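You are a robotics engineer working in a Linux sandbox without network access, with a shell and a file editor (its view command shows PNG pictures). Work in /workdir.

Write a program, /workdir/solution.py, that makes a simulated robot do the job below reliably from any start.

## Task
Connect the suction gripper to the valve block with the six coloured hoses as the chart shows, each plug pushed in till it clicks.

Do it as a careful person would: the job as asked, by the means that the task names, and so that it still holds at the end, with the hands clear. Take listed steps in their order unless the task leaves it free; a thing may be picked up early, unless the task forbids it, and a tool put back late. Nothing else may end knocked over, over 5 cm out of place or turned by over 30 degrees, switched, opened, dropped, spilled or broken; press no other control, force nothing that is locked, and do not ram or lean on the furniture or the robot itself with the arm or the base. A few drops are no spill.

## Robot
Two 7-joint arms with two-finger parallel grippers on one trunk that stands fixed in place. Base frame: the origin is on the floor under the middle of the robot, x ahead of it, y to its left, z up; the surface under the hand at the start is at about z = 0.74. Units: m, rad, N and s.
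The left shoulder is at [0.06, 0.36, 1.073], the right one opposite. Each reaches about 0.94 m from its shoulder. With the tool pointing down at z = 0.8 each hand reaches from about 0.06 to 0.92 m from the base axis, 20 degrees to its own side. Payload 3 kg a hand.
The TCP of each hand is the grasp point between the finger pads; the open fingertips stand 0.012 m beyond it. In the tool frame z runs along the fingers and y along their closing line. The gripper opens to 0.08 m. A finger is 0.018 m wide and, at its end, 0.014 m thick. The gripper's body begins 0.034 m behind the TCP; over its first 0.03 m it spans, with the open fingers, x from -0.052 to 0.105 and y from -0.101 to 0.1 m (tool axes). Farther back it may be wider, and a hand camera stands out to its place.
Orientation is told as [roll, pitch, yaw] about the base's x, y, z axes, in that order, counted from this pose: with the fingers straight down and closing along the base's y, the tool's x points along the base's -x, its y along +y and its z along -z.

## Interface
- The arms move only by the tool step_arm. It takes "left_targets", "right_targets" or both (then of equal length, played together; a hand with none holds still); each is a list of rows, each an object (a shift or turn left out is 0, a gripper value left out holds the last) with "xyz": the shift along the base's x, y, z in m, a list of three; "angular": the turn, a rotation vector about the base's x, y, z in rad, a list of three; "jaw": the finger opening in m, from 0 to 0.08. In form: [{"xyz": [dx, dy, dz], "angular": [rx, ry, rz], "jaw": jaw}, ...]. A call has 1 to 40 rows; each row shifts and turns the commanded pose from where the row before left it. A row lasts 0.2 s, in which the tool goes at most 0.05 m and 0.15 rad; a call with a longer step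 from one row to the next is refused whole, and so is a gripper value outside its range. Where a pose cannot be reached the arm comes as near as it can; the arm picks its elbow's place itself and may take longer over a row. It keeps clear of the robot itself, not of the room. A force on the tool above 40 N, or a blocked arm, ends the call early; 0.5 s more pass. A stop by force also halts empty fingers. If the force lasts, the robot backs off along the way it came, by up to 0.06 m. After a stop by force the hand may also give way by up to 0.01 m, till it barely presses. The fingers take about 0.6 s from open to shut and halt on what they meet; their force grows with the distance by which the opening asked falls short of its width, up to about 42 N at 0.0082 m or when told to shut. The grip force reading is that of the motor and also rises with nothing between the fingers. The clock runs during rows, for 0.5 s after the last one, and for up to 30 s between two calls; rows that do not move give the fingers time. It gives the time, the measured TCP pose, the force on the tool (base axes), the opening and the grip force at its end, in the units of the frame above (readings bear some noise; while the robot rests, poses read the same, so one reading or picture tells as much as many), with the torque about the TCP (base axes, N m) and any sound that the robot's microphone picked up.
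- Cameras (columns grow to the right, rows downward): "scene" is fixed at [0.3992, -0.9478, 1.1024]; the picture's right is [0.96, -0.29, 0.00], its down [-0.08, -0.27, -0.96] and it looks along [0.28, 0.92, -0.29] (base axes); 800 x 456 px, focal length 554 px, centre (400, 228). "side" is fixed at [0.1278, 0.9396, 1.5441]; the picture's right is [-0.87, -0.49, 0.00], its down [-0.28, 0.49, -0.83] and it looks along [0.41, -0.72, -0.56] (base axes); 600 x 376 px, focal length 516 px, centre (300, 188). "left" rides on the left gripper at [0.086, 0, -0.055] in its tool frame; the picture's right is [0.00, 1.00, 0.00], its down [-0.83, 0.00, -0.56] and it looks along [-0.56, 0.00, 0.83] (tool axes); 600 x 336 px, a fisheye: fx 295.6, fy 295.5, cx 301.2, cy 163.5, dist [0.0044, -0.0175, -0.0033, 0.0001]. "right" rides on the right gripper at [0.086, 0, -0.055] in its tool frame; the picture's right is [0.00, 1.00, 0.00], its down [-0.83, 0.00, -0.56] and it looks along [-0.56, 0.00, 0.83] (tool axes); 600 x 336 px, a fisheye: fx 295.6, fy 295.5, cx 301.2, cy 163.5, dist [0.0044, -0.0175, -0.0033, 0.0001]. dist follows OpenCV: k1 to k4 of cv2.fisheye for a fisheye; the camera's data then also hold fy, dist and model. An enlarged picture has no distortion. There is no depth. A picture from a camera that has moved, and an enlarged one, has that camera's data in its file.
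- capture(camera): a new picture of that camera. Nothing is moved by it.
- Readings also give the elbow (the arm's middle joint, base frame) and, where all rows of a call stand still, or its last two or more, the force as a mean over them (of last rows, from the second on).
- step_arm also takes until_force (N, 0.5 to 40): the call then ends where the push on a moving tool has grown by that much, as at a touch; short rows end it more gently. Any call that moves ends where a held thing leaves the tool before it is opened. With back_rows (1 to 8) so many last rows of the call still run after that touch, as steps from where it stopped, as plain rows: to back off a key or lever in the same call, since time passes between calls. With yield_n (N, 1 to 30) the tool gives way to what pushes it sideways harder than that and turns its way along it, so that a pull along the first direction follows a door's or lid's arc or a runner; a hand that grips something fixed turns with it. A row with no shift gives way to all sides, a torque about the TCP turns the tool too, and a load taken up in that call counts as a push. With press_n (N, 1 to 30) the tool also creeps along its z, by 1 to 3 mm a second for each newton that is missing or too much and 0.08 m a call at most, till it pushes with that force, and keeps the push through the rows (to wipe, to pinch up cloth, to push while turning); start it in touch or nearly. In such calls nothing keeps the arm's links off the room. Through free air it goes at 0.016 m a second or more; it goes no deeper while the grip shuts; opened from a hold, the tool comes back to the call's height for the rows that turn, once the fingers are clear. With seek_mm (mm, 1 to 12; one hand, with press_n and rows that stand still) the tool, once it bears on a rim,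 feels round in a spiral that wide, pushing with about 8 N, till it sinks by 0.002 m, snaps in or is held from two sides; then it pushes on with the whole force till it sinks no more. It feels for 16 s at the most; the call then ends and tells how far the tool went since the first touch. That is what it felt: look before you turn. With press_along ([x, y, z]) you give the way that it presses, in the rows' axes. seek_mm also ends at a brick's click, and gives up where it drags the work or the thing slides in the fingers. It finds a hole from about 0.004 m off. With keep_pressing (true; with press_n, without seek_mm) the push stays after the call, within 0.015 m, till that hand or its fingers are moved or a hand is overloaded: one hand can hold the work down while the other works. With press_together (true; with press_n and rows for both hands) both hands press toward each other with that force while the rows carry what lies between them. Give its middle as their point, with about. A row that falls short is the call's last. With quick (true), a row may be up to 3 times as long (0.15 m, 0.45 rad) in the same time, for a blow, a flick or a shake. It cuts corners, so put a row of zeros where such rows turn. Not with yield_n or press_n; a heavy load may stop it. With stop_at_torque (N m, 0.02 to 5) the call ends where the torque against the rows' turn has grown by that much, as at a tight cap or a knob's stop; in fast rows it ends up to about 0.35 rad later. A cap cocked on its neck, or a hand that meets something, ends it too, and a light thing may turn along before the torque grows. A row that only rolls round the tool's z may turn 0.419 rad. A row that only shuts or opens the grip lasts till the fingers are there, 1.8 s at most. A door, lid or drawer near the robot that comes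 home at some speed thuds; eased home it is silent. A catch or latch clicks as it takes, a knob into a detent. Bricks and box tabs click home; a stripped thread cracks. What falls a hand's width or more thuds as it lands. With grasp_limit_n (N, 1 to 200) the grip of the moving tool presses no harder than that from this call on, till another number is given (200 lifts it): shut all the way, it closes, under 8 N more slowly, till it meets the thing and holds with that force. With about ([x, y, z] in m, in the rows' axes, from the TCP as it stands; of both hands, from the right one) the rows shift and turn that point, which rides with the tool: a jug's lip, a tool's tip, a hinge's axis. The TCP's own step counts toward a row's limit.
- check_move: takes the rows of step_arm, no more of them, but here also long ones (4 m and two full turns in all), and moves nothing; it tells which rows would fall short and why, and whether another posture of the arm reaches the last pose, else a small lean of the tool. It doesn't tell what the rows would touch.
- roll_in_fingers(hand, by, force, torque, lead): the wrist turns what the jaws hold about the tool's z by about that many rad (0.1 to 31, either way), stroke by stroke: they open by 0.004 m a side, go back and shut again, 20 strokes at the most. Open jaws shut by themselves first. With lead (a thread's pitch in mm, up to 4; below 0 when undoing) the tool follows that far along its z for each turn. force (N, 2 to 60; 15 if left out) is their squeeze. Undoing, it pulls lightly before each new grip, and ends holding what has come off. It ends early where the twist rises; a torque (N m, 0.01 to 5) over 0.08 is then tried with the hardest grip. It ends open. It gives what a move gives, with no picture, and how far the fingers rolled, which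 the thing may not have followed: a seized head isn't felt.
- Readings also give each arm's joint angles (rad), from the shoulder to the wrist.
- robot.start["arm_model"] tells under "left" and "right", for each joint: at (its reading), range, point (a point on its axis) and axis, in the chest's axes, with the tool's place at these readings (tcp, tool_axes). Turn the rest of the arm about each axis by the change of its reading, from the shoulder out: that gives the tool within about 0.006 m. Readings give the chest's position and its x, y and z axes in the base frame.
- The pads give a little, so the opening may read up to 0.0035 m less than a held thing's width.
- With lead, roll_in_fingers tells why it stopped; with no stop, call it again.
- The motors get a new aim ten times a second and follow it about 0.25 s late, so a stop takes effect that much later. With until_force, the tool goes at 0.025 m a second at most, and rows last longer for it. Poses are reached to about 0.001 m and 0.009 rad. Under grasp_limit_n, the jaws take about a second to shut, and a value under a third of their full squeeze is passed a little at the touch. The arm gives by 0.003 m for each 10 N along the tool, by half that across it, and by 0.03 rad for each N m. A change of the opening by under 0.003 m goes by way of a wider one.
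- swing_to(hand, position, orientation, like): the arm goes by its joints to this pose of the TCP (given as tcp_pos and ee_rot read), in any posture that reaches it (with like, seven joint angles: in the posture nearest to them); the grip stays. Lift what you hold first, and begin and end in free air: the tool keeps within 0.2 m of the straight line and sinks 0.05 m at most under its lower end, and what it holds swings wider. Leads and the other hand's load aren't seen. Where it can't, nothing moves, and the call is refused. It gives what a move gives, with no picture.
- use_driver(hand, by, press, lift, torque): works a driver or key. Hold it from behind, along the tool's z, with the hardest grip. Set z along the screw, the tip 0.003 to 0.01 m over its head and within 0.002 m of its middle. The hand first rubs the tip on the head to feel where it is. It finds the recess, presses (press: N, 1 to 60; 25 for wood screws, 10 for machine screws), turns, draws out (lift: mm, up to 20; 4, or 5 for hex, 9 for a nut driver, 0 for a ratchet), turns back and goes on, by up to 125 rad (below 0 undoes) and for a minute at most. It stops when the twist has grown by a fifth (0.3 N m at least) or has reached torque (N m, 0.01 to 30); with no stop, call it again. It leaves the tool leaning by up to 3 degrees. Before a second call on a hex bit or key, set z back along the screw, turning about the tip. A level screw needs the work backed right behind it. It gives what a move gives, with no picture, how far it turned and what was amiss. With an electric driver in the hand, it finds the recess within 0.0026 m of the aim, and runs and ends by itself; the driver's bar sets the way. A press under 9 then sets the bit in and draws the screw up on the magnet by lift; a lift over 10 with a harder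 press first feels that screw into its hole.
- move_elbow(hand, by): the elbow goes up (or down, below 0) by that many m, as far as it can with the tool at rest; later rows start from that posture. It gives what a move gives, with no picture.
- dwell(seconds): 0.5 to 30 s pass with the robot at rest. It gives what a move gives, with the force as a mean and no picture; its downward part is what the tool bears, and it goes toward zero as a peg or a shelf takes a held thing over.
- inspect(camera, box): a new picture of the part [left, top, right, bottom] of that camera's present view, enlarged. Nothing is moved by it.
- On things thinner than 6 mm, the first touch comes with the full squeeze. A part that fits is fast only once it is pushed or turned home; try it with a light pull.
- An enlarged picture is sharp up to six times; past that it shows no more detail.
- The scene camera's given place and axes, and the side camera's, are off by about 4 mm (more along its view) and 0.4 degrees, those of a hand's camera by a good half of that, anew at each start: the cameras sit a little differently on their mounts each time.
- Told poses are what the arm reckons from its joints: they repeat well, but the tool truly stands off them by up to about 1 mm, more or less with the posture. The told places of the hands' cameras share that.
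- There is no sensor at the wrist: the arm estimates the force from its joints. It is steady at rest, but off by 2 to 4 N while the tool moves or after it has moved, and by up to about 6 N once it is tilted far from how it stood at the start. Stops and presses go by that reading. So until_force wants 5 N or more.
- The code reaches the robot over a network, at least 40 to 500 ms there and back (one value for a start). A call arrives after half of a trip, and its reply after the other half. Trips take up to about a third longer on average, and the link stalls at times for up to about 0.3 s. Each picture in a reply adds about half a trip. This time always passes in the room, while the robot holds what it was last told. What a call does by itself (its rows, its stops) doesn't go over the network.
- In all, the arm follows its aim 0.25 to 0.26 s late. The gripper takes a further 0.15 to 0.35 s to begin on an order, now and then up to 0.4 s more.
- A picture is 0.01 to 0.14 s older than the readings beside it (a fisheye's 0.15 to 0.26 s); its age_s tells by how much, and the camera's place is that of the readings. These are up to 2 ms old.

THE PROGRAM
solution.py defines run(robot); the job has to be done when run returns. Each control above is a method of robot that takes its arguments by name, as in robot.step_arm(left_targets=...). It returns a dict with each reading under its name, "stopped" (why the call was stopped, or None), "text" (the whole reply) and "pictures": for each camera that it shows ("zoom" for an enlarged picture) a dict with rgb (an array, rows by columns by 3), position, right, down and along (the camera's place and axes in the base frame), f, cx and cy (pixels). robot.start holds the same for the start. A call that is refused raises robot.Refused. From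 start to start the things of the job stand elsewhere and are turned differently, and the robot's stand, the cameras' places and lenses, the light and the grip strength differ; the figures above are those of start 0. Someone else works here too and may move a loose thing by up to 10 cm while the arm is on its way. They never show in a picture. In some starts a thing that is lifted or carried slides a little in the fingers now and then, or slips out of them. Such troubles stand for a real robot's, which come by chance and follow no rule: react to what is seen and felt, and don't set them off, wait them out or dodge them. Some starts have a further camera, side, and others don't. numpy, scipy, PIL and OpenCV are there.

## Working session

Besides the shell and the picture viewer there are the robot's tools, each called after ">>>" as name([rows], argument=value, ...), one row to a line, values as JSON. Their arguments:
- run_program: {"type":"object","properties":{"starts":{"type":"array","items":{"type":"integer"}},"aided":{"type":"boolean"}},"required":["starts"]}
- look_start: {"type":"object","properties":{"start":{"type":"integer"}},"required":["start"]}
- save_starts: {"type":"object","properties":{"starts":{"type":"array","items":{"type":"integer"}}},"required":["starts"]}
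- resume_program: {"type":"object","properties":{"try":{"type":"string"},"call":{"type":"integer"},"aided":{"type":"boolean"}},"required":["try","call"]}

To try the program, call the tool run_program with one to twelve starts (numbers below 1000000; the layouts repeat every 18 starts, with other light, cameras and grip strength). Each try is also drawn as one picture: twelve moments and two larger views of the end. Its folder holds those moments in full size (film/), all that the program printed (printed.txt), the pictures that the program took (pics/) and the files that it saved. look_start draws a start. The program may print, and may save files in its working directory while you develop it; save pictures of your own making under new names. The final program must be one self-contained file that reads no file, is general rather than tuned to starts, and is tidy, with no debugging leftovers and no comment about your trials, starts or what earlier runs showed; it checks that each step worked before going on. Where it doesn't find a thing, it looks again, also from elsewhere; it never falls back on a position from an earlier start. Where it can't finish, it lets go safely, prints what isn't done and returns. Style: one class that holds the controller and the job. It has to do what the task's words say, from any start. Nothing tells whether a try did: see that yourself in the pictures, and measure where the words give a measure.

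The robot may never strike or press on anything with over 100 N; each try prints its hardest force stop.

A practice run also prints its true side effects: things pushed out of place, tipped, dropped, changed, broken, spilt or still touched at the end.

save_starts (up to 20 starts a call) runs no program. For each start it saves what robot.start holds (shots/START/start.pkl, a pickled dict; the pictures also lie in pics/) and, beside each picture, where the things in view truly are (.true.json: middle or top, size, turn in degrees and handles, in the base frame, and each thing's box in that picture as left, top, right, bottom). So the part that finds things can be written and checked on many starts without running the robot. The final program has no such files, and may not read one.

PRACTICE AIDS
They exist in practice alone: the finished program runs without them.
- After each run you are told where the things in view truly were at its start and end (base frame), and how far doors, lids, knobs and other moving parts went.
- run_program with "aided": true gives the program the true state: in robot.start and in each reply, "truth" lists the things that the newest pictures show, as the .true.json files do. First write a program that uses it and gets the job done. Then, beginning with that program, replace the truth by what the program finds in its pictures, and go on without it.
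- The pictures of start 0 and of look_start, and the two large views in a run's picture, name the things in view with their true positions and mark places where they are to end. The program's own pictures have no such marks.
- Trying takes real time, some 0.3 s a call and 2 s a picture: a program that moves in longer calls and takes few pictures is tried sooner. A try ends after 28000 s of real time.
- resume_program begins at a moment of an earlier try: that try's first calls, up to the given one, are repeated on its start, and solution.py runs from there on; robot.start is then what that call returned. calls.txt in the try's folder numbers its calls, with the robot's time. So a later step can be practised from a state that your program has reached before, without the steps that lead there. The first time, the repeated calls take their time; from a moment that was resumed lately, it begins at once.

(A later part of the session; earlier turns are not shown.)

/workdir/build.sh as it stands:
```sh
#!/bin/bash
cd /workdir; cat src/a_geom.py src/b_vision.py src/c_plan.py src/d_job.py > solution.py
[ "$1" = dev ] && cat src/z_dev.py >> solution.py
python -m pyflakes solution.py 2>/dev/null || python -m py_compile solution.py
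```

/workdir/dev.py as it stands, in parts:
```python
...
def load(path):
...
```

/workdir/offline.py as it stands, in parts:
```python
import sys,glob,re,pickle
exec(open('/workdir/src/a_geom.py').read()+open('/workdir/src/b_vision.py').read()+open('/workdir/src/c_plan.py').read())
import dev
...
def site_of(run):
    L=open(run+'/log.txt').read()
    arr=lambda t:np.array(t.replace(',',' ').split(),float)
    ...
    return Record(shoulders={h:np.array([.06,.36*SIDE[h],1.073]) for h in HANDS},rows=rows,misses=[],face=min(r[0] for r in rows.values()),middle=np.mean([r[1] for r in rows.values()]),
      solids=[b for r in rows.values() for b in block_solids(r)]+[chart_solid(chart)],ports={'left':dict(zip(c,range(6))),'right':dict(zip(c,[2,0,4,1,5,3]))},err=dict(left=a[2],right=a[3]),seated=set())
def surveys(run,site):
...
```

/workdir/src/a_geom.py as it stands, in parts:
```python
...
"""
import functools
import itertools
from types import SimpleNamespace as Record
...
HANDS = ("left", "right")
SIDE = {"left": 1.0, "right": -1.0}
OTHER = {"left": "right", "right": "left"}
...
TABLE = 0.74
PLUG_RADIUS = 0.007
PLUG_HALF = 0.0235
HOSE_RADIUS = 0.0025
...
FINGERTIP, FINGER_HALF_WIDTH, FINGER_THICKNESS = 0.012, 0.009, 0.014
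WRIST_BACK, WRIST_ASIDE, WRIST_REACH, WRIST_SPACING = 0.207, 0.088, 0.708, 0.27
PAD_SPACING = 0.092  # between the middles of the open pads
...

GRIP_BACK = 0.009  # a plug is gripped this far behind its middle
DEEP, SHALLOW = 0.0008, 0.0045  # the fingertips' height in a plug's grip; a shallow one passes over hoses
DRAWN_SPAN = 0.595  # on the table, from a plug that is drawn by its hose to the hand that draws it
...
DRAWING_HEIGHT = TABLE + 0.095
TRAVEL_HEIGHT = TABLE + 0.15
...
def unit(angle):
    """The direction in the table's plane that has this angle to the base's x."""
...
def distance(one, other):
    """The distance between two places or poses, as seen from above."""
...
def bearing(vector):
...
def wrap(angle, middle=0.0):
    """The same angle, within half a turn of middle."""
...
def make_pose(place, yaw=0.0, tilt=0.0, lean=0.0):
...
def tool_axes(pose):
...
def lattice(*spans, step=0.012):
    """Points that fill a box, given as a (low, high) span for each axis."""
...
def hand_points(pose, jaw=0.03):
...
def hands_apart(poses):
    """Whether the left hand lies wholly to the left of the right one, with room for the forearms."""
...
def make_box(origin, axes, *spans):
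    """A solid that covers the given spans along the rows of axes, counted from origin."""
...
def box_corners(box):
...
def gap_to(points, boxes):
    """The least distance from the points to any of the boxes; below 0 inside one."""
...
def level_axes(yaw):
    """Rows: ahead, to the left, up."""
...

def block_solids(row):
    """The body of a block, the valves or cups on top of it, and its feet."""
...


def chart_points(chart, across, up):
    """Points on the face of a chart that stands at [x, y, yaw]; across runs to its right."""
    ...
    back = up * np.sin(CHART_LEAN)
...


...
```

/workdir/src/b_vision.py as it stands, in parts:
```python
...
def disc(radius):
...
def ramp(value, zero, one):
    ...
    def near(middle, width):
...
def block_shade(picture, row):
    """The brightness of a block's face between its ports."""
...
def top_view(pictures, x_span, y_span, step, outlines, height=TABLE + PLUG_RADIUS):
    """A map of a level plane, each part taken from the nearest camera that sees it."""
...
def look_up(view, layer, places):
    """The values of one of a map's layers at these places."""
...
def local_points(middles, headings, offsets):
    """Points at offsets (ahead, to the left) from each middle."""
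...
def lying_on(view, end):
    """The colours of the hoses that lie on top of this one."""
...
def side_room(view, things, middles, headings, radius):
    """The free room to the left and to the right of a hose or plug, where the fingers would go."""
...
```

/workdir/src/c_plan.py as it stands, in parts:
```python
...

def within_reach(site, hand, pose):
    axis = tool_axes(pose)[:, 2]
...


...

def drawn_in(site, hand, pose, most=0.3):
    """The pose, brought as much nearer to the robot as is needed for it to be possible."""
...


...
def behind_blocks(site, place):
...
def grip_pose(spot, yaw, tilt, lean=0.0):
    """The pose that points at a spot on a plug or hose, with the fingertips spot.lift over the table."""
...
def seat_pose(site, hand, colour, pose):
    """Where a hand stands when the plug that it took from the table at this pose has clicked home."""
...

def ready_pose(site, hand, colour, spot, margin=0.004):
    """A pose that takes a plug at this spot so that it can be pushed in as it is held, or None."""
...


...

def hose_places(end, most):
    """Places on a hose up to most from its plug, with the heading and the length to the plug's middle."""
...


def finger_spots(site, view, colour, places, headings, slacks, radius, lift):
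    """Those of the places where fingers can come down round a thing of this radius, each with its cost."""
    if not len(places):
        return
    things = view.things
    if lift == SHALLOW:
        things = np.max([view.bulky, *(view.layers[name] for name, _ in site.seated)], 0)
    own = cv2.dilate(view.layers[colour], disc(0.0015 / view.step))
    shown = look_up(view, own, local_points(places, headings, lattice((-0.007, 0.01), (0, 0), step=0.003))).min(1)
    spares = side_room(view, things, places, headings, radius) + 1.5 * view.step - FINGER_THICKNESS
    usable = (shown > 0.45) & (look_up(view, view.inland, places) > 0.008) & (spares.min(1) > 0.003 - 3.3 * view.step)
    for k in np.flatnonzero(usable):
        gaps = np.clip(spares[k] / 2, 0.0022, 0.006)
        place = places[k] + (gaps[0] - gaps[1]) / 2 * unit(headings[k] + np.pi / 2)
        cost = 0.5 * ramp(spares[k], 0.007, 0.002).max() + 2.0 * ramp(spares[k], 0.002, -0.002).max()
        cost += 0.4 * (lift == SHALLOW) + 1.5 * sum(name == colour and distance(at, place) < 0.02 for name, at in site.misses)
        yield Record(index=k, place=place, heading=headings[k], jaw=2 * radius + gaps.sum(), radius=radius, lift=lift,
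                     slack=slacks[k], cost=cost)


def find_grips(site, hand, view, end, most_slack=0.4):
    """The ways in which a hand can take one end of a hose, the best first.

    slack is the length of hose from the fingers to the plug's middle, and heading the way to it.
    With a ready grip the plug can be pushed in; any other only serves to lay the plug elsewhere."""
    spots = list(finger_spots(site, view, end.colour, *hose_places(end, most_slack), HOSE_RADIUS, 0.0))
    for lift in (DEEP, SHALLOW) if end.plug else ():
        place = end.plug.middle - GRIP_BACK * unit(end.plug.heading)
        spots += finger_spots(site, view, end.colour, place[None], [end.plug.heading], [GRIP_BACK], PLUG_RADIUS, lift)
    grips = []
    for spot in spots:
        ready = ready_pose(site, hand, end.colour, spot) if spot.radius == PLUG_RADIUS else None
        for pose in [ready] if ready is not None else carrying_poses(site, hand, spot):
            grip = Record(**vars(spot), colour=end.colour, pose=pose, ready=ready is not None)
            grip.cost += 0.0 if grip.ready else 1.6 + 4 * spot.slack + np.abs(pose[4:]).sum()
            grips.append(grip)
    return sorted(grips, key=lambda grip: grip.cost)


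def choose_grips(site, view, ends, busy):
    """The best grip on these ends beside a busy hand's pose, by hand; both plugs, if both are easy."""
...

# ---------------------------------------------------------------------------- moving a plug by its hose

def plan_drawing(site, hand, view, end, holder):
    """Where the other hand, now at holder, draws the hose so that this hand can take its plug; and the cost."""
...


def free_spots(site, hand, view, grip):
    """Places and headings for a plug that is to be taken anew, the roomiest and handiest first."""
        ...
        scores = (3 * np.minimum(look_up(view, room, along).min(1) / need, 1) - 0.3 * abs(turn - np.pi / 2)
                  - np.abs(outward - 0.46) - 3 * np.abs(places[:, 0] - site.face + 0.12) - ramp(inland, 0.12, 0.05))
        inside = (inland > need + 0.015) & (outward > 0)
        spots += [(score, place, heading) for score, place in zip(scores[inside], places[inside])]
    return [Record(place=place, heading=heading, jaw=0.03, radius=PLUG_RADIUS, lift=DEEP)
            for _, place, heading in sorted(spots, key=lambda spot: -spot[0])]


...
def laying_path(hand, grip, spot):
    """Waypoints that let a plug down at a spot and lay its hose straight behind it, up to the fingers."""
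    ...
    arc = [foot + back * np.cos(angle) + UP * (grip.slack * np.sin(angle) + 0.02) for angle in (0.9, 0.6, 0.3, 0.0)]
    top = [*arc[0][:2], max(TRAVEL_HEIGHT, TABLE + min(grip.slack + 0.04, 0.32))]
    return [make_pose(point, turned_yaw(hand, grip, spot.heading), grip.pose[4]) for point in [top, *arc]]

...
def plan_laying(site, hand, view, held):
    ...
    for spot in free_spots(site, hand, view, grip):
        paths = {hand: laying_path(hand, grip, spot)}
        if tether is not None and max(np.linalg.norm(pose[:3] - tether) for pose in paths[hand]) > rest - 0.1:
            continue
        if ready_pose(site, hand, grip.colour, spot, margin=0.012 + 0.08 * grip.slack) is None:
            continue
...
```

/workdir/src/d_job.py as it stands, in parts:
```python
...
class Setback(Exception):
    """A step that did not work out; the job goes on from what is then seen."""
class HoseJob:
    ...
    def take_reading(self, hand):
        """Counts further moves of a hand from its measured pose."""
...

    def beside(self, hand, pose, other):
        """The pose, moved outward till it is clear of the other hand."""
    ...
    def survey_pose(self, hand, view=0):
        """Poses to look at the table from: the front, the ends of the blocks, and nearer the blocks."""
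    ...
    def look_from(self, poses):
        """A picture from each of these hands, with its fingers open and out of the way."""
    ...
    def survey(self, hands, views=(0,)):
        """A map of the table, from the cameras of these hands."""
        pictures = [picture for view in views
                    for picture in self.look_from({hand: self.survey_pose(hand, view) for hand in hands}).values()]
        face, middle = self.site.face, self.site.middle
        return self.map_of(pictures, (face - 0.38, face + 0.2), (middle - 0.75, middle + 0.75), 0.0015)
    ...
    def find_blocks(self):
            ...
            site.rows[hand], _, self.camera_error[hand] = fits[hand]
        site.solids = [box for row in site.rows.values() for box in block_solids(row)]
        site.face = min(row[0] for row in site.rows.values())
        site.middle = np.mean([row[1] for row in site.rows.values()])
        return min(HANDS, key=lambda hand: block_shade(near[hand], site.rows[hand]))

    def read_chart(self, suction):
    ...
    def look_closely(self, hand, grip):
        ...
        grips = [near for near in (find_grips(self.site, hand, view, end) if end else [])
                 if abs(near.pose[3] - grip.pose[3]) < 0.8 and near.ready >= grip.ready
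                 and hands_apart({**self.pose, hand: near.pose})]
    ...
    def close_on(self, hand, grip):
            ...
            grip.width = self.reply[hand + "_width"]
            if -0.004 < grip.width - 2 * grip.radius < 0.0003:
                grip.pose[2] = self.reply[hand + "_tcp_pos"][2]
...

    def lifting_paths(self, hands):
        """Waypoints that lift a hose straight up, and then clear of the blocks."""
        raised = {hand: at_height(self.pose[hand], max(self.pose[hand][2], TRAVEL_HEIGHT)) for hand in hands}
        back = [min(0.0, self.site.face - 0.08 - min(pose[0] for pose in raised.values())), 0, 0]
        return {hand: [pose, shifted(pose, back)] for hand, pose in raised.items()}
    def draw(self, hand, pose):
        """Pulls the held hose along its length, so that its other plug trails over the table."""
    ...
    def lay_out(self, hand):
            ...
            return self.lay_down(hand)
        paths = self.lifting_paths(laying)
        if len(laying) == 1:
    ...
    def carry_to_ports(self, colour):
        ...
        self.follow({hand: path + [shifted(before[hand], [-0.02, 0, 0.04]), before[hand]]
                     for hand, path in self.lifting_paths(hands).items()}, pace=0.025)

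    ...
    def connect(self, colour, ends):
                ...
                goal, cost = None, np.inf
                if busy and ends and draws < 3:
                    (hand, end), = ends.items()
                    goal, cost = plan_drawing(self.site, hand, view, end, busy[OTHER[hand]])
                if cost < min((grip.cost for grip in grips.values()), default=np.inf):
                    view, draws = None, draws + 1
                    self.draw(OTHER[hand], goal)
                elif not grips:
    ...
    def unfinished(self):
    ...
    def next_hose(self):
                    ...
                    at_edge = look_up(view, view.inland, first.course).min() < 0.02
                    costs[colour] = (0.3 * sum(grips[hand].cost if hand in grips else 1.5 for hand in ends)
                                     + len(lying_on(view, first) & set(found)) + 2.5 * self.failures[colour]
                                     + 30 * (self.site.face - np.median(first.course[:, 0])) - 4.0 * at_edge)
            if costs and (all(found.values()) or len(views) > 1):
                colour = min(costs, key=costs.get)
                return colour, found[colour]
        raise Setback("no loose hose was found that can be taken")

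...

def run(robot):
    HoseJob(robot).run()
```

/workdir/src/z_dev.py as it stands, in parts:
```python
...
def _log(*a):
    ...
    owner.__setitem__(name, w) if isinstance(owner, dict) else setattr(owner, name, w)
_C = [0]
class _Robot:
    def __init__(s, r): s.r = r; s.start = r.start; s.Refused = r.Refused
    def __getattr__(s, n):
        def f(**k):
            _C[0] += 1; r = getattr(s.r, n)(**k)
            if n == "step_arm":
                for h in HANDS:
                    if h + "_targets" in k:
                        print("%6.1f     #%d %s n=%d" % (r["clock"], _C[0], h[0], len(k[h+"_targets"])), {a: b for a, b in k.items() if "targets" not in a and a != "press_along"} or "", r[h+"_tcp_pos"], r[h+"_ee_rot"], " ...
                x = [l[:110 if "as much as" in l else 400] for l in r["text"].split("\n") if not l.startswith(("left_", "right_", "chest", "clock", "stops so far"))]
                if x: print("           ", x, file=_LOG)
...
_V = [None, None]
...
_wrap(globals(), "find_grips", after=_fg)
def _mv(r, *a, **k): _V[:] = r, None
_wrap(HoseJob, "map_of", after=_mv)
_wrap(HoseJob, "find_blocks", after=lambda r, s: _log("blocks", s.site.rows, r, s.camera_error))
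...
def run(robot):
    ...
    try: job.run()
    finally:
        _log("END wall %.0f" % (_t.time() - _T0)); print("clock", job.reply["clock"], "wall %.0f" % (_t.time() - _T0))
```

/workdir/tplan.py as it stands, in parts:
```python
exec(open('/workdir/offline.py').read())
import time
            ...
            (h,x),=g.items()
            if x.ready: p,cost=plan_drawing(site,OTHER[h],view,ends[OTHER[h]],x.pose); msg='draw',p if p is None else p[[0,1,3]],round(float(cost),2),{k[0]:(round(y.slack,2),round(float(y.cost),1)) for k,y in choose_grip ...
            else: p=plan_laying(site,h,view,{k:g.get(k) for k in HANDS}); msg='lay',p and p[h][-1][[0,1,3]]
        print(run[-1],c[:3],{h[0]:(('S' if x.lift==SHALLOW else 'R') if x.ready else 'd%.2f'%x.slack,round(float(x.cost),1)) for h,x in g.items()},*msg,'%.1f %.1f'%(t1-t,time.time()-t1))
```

View /workdir/v/a.png

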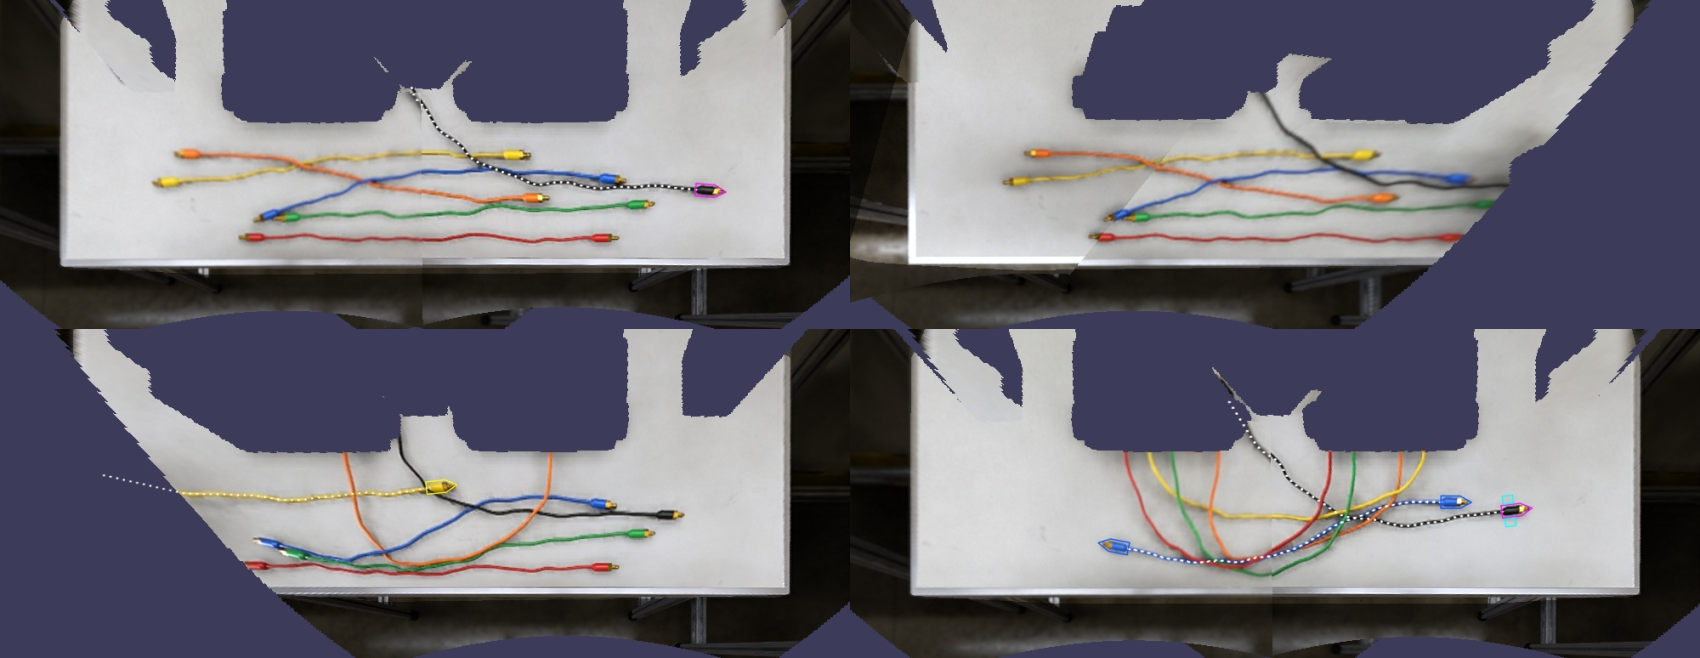

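```bash
cd /workdir && python - <<'E'
def sub(f,a,b):
    s=open(f).read(); assert s.count(a)==1,(f,a,s.count(a)); open(f,'w').write(s.replace(a,b))
def between(f,a,b,new):
    s=open(f).read(); i=s.index(a); j=s.index(b,i); open(f,'w').write(s[:i]+new+s[j:])
f='src/a_geom.py'
sub(f,'0.207, 0.088, 0.708, 0.27','0.207, 0.088, 0.713, 0.27')
sub(f,'''GRIP_BACK = 0.009  # a plug is gripped this far behind its middle
''','''GRIP_BACK = 0.009  # a plug is gripped this far behind its middle, to be pushed in
NOSE = 0.014  # or this far before it, to be pulled out of a corner
''')
between(f,'def block_solids(','def chart_points(','''def block_solids(row, feet):
    """The body of a block, the valves or cups on top of it, and its feet if it has any."""
    foot, axes = np.array([row[0], row[1], TABLE]), level_axes(row[2])
    return [make_box(foot, axes, (0.0, 0.075), (-0.127, 0.127), (0.0, 0.071)),
            make_box(foot, axes, (0.022, 0.075), (-0.113, 0.113), (0.0, 0.103)),
            make_box(foot, axes, (0.02, 0.06), (-0.147, 0.147), (0.0, 0.012))][:3 if feet else 2]


''')
f='src/c_plan.py'
between(f,'def within_reach(','def drawn_in(','''def within_reach(site, hand, pose, margin):
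    axis = tool_axes(pose)[:, 2]
    arm = pose[:3] - WRIST_BACK * axis - site.shoulders[hand]
    along = arm @ axis
    aside = np.linalg.norm(arm - along * axis) - WRIST_ASIDE
    turn = np.degrees(SIDE[hand] * (pose[3] - bearing(arm)))
    return np.hypot(along, aside) < WRIST_REACH - margin and -195 < turn < 125


def possible(site, hand, pose, jaw=0.03, margin=0.004):
    """Whether a hand reaches a pose and keeps clear of the blocks and the chart there."""
    return within_reach(site, hand, pose, min(margin, 0.008)) and gap_to(hand_points(pose, jaw), site.solids) > margin


''')
between(f,'def ready_pose(','def hose_places(','''def ready_pose(site, hand, colour, spot):
    """A pose that takes a plug at this spot so that it can be pushed in as it is held, or None."""
    for skew, tilt in itertools.product(spot.skews, (0.1,) if spot.lift == SHALLOW else (0.26, 0.38, 0.15)):
        pose = grip_pose(spot, wrap(spot.heading, SIDE[hand] * np.pi / 2) + skew, tilt)
        if (possible(site, hand, pose, spot.jaw, spot.margin) and not behind_blocks(site, spot.place)
                and possible(site, hand, seat_pose(site, hand, colour, pose), margin=0)):
            return pose
    return None


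def carrying_poses(site, hand, spot):
    """The poses that take a hose or plug at this spot, with the camera on either side."""
    tilts = (0.0, 0.2, -0.2, -0.5, -0.8) if spot.radius == PLUG_RADIUS else (0.0, 0.2, -0.2)
    leans = (0.0, 0.12, -0.12, 0.22, -0.22) if spot.lift == DEEP and behind_blocks(site, spot.place) else (0.0,)
    for yaw in wrap(spot.heading, SIDE[hand] * np.pi / 2) - SIDE[hand] * np.array([0.0, np.pi]):
        poses = (grip_pose(spot, yaw + skew, tilt, lean) for skew, lean, tilt in itertools.product(spot.skews, leans, tilts))
        yield from itertools.islice((pose for pose in poses if possible(site, hand, pose, spot.jaw, spot.margin)), 1)


''')
between(f,'def finger_spots(','# ---------------------------------------------------------------------------- moving a plug','''def finger_spots(site, view, colour, places, headings, slacks, radius, lift):
    """Those of the places where fingers can come down round a thing of this radius, each with its cost.

    A close map is taken at its word; a far one leaves more margin to the blocks, and less to other hoses."""
    if not len(places):
        return

    def values(layer, *spans):
        return look_up(view, layer, local_points(places, headings, lattice(*spans, step=0.003)))

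    close = view.step < 0.001
    loops = np.max([0 * view.things, *(view.layers[name] for name, _ in site.seated if name != colour)], 0)
    things = view.bulky if lift == SHALLOW else np.maximum(view.things, cv2.dilate(loops, disc(0.003 / view.step)))
    own = np.maximum(view.layers[colour], view.layers["brass"] * (slacks[0] < PLUG_HALF))
    shown = values(cv2.dilate(own, disc(0.0015 / view.step)), (-0.007, 0.007), (0, 0)).min(1) > 0.45
    crossed = values(loops, (-0.008, 0.024), (-0.011, 0.011)).max(1) > 0.55
    spares = side_room(view, things, places, headings, radius) + 1.5 * view.step - FINGER_THICKNESS
    roomy = spares.min(1) > (-0.005 if lift == SHALLOW else 0.001 if close else -0.001)
    for k in np.flatnonzero(shown & roomy & (look_up(view, view.inland, places) > 0.008)):
        gaps = np.clip(spares[k] / 2, 0.0018, 0.006)
        cost = 0.5 * ramp(spares[k], 0.007, 0.002).max() + 2.0 * ramp(spares[k], 0.002, -0.005).max()
        yield Record(index=k, place=places[k] + (gaps[0] - gaps[1]) / 2 * unit(headings[k] + np.pi / 2),
                     heading=headings[k], jaw=2 * radius + gaps.sum(), radius=radius, lift=lift, slack=slacks[k],
                     margin=0.001 if close else 0.005, skews=(0.0, 0.12, -0.12) if close else (0.0,),
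                     cost=cost + 0.3 * (lift == SHALLOW) + 1.5 * crossed[k])


def find_grips(site, hand, view, end, most_slack=0.4):
    """The ways in which a hand can take one end of a hose, the best first.

    slack is the length of hose from the fingers to the plug's middle, and heading the way to it.
    With a ready grip the plug can be pushed in; any other only serves to lay the plug elsewhere."""
    spots = list(finger_spots(site, view, end.colour, *hose_places(end, most_slack), HOSE_RADIUS, 0.0))
    for lift, slack in itertools.product((DEEP, SHALLOW), (GRIP_BACK, -NOSE)) if end.plug else ():
        place = end.plug.middle - slack * unit(end.plug.heading)
        spots += finger_spots(site, view, end.colour, place[None], [end.plug.heading], [slack], PLUG_RADIUS, lift)
    grips = []
    for spot in spots:
        ready = ready_pose(site, hand, end.colour, spot) if spot.slack == GRIP_BACK else None
        for pose in [ready] if ready is not None else carrying_poses(site, hand, spot):
            grip = Record(**vars(spot), colour=end.colour, pose=pose, ready=ready is not None)
            grip.cost += 0.0 if grip.ready else 1.6 + 9 * abs(spot.slack) + 0.5 * np.abs(pose[4:]).sum()
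            grips.append(grip)
    return sorted(grips, key=lambda grip: grip.cost)


def choose_grips(site, view, ends, busy):
    """The best grip on these ends beside a busy hand's pose, by hand; both plugs, if both are easy."""
    alone = len(ends) == 2
    offers = [(hand, grip) for hand, end in ends.items() for grip in find_grips(site, hand, view, end, 0.4 if alone else 0.25)]
    for _, grip in offers:
        grip.cost += 1.5 * sum(colour == grip.colour and distance(place, grip.place) < 0.018 for colour, place in site.misses)
    grips, poses = {}, dict(busy)
    for hand, grip in sorted(offers, key=lambda offer: offer[1].cost):
        if hand not in poses and grip.cost < (1.2 if grips else 7.0) and hands_apart({**poses, hand: grip.pose}):
            grips[hand], poses[hand] = grip, grip.pose
    return grips


''')
between(f,'def plan_drawing(','def free_spots(','''def plan_drawing(site, hand, view, end, pose):
    """Where a hand that stands at pose draws the hose, so that the other can take this end; and the cost.

    Where no good place is seen, the end is drawn to the middle of the table."""
    farthest = np.array([np.clip(pose[0], site.face - 0.17, site.face - 0.07), site.middle + SIDE[hand] * 0.61])
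    goals = [(farthest, SIDE[hand] * np.pi / 2, 3.0)] if SIDE[hand] * (farthest[1] - pose[1]) > 0.02 else []
    if end:
        places, headings, slacks = hose_places(end, 0.5)
        pulls = bearing(farthest - places)
        headings = pulls + np.pi + wrap(headings - pulls - np.pi) / 2
        costs = np.full(len(places), 3.0)
        for lift in DEEP, SHALLOW:
            for spot in finger_spots(site, view, end.colour, places, headings, slacks, PLUG_RADIUS, lift):
                if spot.cost < costs[spot.index] and ready_pose(site, OTHER[hand], end.colour, spot) is not None:
                    costs[spot.index] = spot.cost
        costs = np.maximum(costs, ndimage.gaussian_filter1d(costs, 2.5, mode="nearest")) + 0.5 * slacks
        span = max(DRAWN_SPAN, (distance(pose, end.place) - GRIP_BACK) * (pose[2] > TABLE + 0.05))
        goals += [(place + span * unit(pull), pull, cost) for place, pull, cost in zip(places, pulls, costs) if cost < 2.5]
    for place, pull, cost in sorted(goals, key=lambda goal: goal[2]):
        goal = make_pose([*place, DRAWING_HEIGHT], wrap(pull, SIDE[hand] * np.pi / 2), pose[4])
        if abs(place[1] - site.middle) < 0.635 and possible(site, hand, goal):
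            return goal, 0.8 + cost
    return None, np.inf


''')
sub(f,'- np.abs(outward - 0.46) - 3 * np.abs(places[:, 0] - site.face + 0.12)','- 1.5 * np.abs(outward - 0.38) - 3 * np.abs(places[:, 0] - site.face + 0.13)')
sub(f,'''    return [Record(place=place, heading=heading, jaw=0.03, radius=PLUG_RADIUS, lift=DEEP)
''','''    return [Record(place=place, heading=heading, jaw=0.03, radius=PLUG_RADIUS, lift=DEEP, skews=(0.0,), margin=0.6 * need)
''')
sub(f,'if ready_pose(site, hand, grip.colour, spot, margin=0.012 + 0.08 * grip.slack) is None:','if ready_pose(site, hand, grip.colour, spot) is None:')
sub(f,'max(TRAVEL_HEIGHT, TABLE + min(grip.slack + 0.04, 0.32))','np.clip(TABLE + grip.slack + 0.05, DRAWING_HEIGHT, TABLE + 0.32)')
sub(f,'''        paths = {hand: laying_path(hand, grip, spot)}
''','''        paths = {hand: laying_path(hand, grip, spot)}
''')
f='src/d_job.py'
sub(f,'''        site.solids = [box for row in site.rows.values() for box in block_solids(row)]
''','''        suction = min(HANDS, key=lambda hand: block_shade(near[hand], site.rows[hand]))
        site.solids = [box for hand in HANDS for box in block_solids(site.rows[hand], feet=hand != suction)]
''')
sub(f,'''        return min(HANDS, key=lambda hand: block_shade(near[hand], site.rows[hand]))
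''','''        return suction
''')
sub(f,'''    def beside(''','''    def unwind(self, hand):
        """Brings an arm whose joints have wound up back to its first posture, with the tool where it is."""
        first = self.robot.start[hand + "_joint angles"]
        if np.abs(np.subtract(self.reply[hand + "_joint angles"], first))[[0, 2, 4]].max() > 1.5:
            with contextlib.suppress(self.robot.Refused):
                self.reply = self.robot.swing_to(hand=hand, position=self.reply[hand + "_tcp_pos"],
                                                 orientation=self.reply[hand + "_ee_rot"], like=first)
                self.take_reading(hand)

    def beside(''')
sub(f,'''        pictures = [picture for view in views
                    for picture in self.look_from({hand: self.survey_pose(hand, view) for hand in hands}).values()]
''','''        pictures = []
        for view in views:
            pictures += self.look_from({hand: self.survey_pose(hand, view) for hand in hands}).values()
            for hand in hands if view == 0 else ():
                self.unwind(hand)
''')
sub(f,'abs(near.pose[3] - grip.pose[3]) < 0.8 and near.ready >= grip.ready','abs(near.pose[3] - grip.pose[3]) < 0.8 and near.cost < grip.cost + 1.1')
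sub(f,'if -0.004 < grip.width - 2 * grip.radius < 0.0003:','if (0.01 if grip.ready else 0.001) < grip.width < 2 * grip.radius + 0.0003:')
sub(f,'''    def lifting_paths(self, hands):''','''    def lifting_paths(self, hands, height):''')
sub(f,'max(self.pose[hand][2], TRAVEL_HEIGHT)) for hand in hands}\n        back','max(self.pose[hand][2], height)) for hand in hands}\n        back')
sub(f,'self.lifting_paths(laying)','self.lifting_paths(laying, laying[hand][0][2])')
sub(f,'self.lifting_paths(hands).items()','self.lifting_paths(hands, TRAVEL_HEIGHT).items()')
sub(f,'''                if busy and ends and draws < 3:
                    (hand, end), = ends.items()
                    goal, cost = plan_drawing(self.site, hand, view, end, busy[OTHER[hand]])
''','''                if busy and draws < 4:
                    (holder, pose), = busy.items()
                    goal, cost = plan_drawing(self.site, holder, view, ends.get(OTHER[holder]), pose)
''')
sub(f,'self.draw(OTHER[hand], goal)','self.draw(holder, goal)')
sub(f,'''                    costs[colour] = (0.3 * sum(grips[hand].cost if hand in grips else 1.5 for hand in ends)
                                     + len(lying_on(view, first) & set(found)) + 2.5 * self.failures[colour]
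                                     + 30 * (self.site.face - np.median(first.course[:, 0])) - 4.0 * at_edge)
''','''                    depth = self.site.face - np.percentile(first.course[:, 0], [50, 100]).mean()
                    costs[colour] = (0.3 * sum(grips[hand].cost if hand in grips else 1.5 for hand in ends) + 30 * depth
                                     + 0.8 * len(lying_on(view, first) & set(found)) + 2.5 * self.failures[colour] - 4.0 * at_edge)
''')
sub(f,'''        raise Setback("no loose hose was found that can be taken")''','''        self.site.misses.clear()
        raise Setback("no loose hose was found that can be taken")''')
sub('src/a_geom.py','import functools\n','import contextlib\nimport functools\n')
f='src/z_dev.py'
sub(f,'''            _C[0] += 1; r = getattr(s.r, n)(**k)
''','''            if _J[0].reply["clock"] > _CAP: raise _TimeUp
            _C[0] += 1; r = getattr(s.r, n)(**k)
            if n == "swing_to": _log("SWING", k["hand"], _J[0].reply[k["hand"]+"_joint angles"], r[k["hand"]+"_joint angles"], r["stopped"])
''')
sub(f,'_C = [0]\n','_C = [0]; _CAP = 950\nclass _TimeUp(BaseException): pass\n')
sub(f,'''    finally:
''','''    except _TimeUp: print("TIME CAP", job.unfinished())
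    finally:
''')
sub(f,'''if not l.startswith(("left_", "right_", "chest", "clock", "stops so far"))]''','''if not l.startswith(("left_", "right_", "chest", "clock", "stops so far")) and "joints allow" not in l]''')
sub(f,'''"w", r[h+"_width"], file''','''"w", r[h+"_width"], "J", np.round(r[h+"_joint angles"], 1), file''')
sub(f,'''def _mv(r, *a, **k): _V[:] = r, None
''','''def _mv(r, s, *a, **k):
    _V[:] = r, None
    _pk.dump(dict(args=a, site=s.site, pose=s.pose, held=s.held), open("v%04d.pkl" % s.reply["clock"], "wb"))
''')
sub(f,'''def run(robot):''','''_print = print
def print(*a, **k):
    if "file" in k or not str(a[0]).startswith("Trying"): return _print(*a, **k)
    _log(*a)
def run(robot):''')
sub('offline.py','block_solids(r)]','block_solids(r,r[1]>0)]')
sub('tplan.py','plan_drawing(site,OTHER[h],view,ends[OTHER[h]],x.pose)','plan_drawing(site,h,view,ends[OTHER[h]],x.pose)')
sub('tplan.py',"'d%.2f'%x.slack,","'d%.2f t%.1f'%(x.slack,x.pose[4]),")
E
cat >> offline.py <<'E'
def view_of(run,t):
    """the map made at second t of a run, and the state then"""
    d=pickle.load(open(min(glob.glob(run+'/v*.pkl'),key=lambda f:abs(int(f[-8:-4])-t)),'rb')); a=d['args']
    return top_view(*a[:4],[box_corners(b) for b in d['site'].solids],*a[4:]),Record(**d)
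E
./build.sh dev; python tplan.py runs/009_start{0,5,2} runs/008_start{3,6} | sed 's/np.float64//g' | grep -v "^. red"
```

```text
0 ora {'l': ('R', 0.0), 'r': ('S', 1.1)} 1.0 0.0
0 yel {'l': ('d-0.01 t-0.8', 2.1)} lay [0.635 0.445 1.571] 1.2 0.1
0 gre {'r': ('R', 0.0), 'l': ('R', 0.3)} 0.8 0.0
0 blu {'r': ('d-0.01 t0.0', 1.7)} lay [ 0.655 -0.563 -1.571] 1.1 0.1
0 bla {'r': ('d-0.01 t0.0', 1.7)} lay [ 0.655 -0.563 -1.571] 1.0 0.1
5 ora {'l': ('R', 0.0), 'r': ('S', 0.3)} 1.2 0.0
5 yel {'l': ('R', 0.0)} draw [0.655 0.535 1.653] 1.0 {} 1.4 0.1
5 gre {'r': ('R', 0.0)} draw [ 0.608 -0.489 -1.548] 0.89 {'l': ((0.04), 2.0)} 0.8 0.1
5 blu {'r': ('R', 0.0)} draw [ 0.648 -0.463 -1.528] 1.18 {'l': (-0.01, 2.0)} 0.9 0.1
5 bla {'r': ('d-0.01 t-0.8', 2.1)} lay [ 0.654 -0.485 -1.571] 1.5 0.0
2 ora {'l': ('R', 0.0)} draw [0.629 0.495 1.83 ] 1.31 {'r': ((0.11), 2.7)} 1.0 0.1
2 yel {'l': ('R', 0.0)} draw [0.705 0.521 1.575] 0.94 {'r': ((0.14), 2.9)} 1.1 0.1
2 gre {'r': ('R', 0.0)} draw [ 0.607 -0.515 -1.585] 0.89 {'l': (0.01, 2.1)} 0.9 0.1
2 blu {'r': ('d-0.01 t0.0', 1.7)} lay [ 0.635 -0.404 -1.571] 0.8 0.0
2 bla {'r': ('d-0.01 t0.0', 1.7)} lay [ 0.615 -0.444  1.571] 1.2 0.0
3 ora {'r': ('S', 0.3)} draw [ 0.658 -0.609 -1.573] 1.26 {'l': (0.01, 1.9)} 1.4 0.1
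3 yel {'l': ('R', 0.0)} draw [0.704 0.546 1.592] 0.92 {'r': ((0.16), 3.1)} 0.9 0.1
3 gre {'l': ('R', 0.0), 'r': ('R', 0.0)} 0.6 0.0
3 blu {'r': ('R', 0.0)} draw [ 0.704 -0.659 -1.571] 3.8 {} 0.8 0.1
3 bla {'r': ('d-0.01 t-0.5', 2.0)} lay [ 0.634 -0.443 -1.571] 0.9 0.0
6 ora {'l': ('S', 0.3)} draw [0.609 0.383 1.595] 0.93 {'r': (0.01, 1.7)} 0.4 0.1
6 yel {'l': ('d0.01 t0.0', 1.7)} lay [ 0.654  0.341 -1.571] 1.0 0.0
6 gre {'r': ('R', 0.0)} draw [ 0.631 -0.61  -1.505] 2.66 {'l': (0.01, 2.0)} 0.4 0.0
6 blu {'l': ('R', 0.0)} draw [0.662 0.513 1.578] 0.96 {'r': (-0.01, 3.8)} 0.5 0.1
6 bla {'l': ('d-0.01 t-0.2', 1.8)} lay [0.634 0.344 1.571] 0.5 0.0
```

```bash
cd /workdir && ls && wc -l src/*.py solution.py && cat build.sh
```

```text
__pycache__
build.sh
dev.py
fitchart.py
fitports.py
hl
montage.py
offline.py
pics
pushes.py
runs
shots
solution.py
src
src_008
start0
t1.py
tplan.py
tvis.py
tvis2.py
v
xlib.py
   197 src/a_geom.py
   434 src/b_vision.py
   226 src/c_plan.py
   470 src/d_job.py
    84 src/z_dev.py
  1411 solution.py
  2822 total
#!/bin/bash
cd /workdir; cat src/a_geom.py src/b_vision.py src/c_plan.py src/d_job.py > solution.py
[ "$1" = dev ] && cat src/z_dev.py >> solution.py
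python -m pyflakes solution.py 2>/dev/null || python -m py_compile solution.py
```

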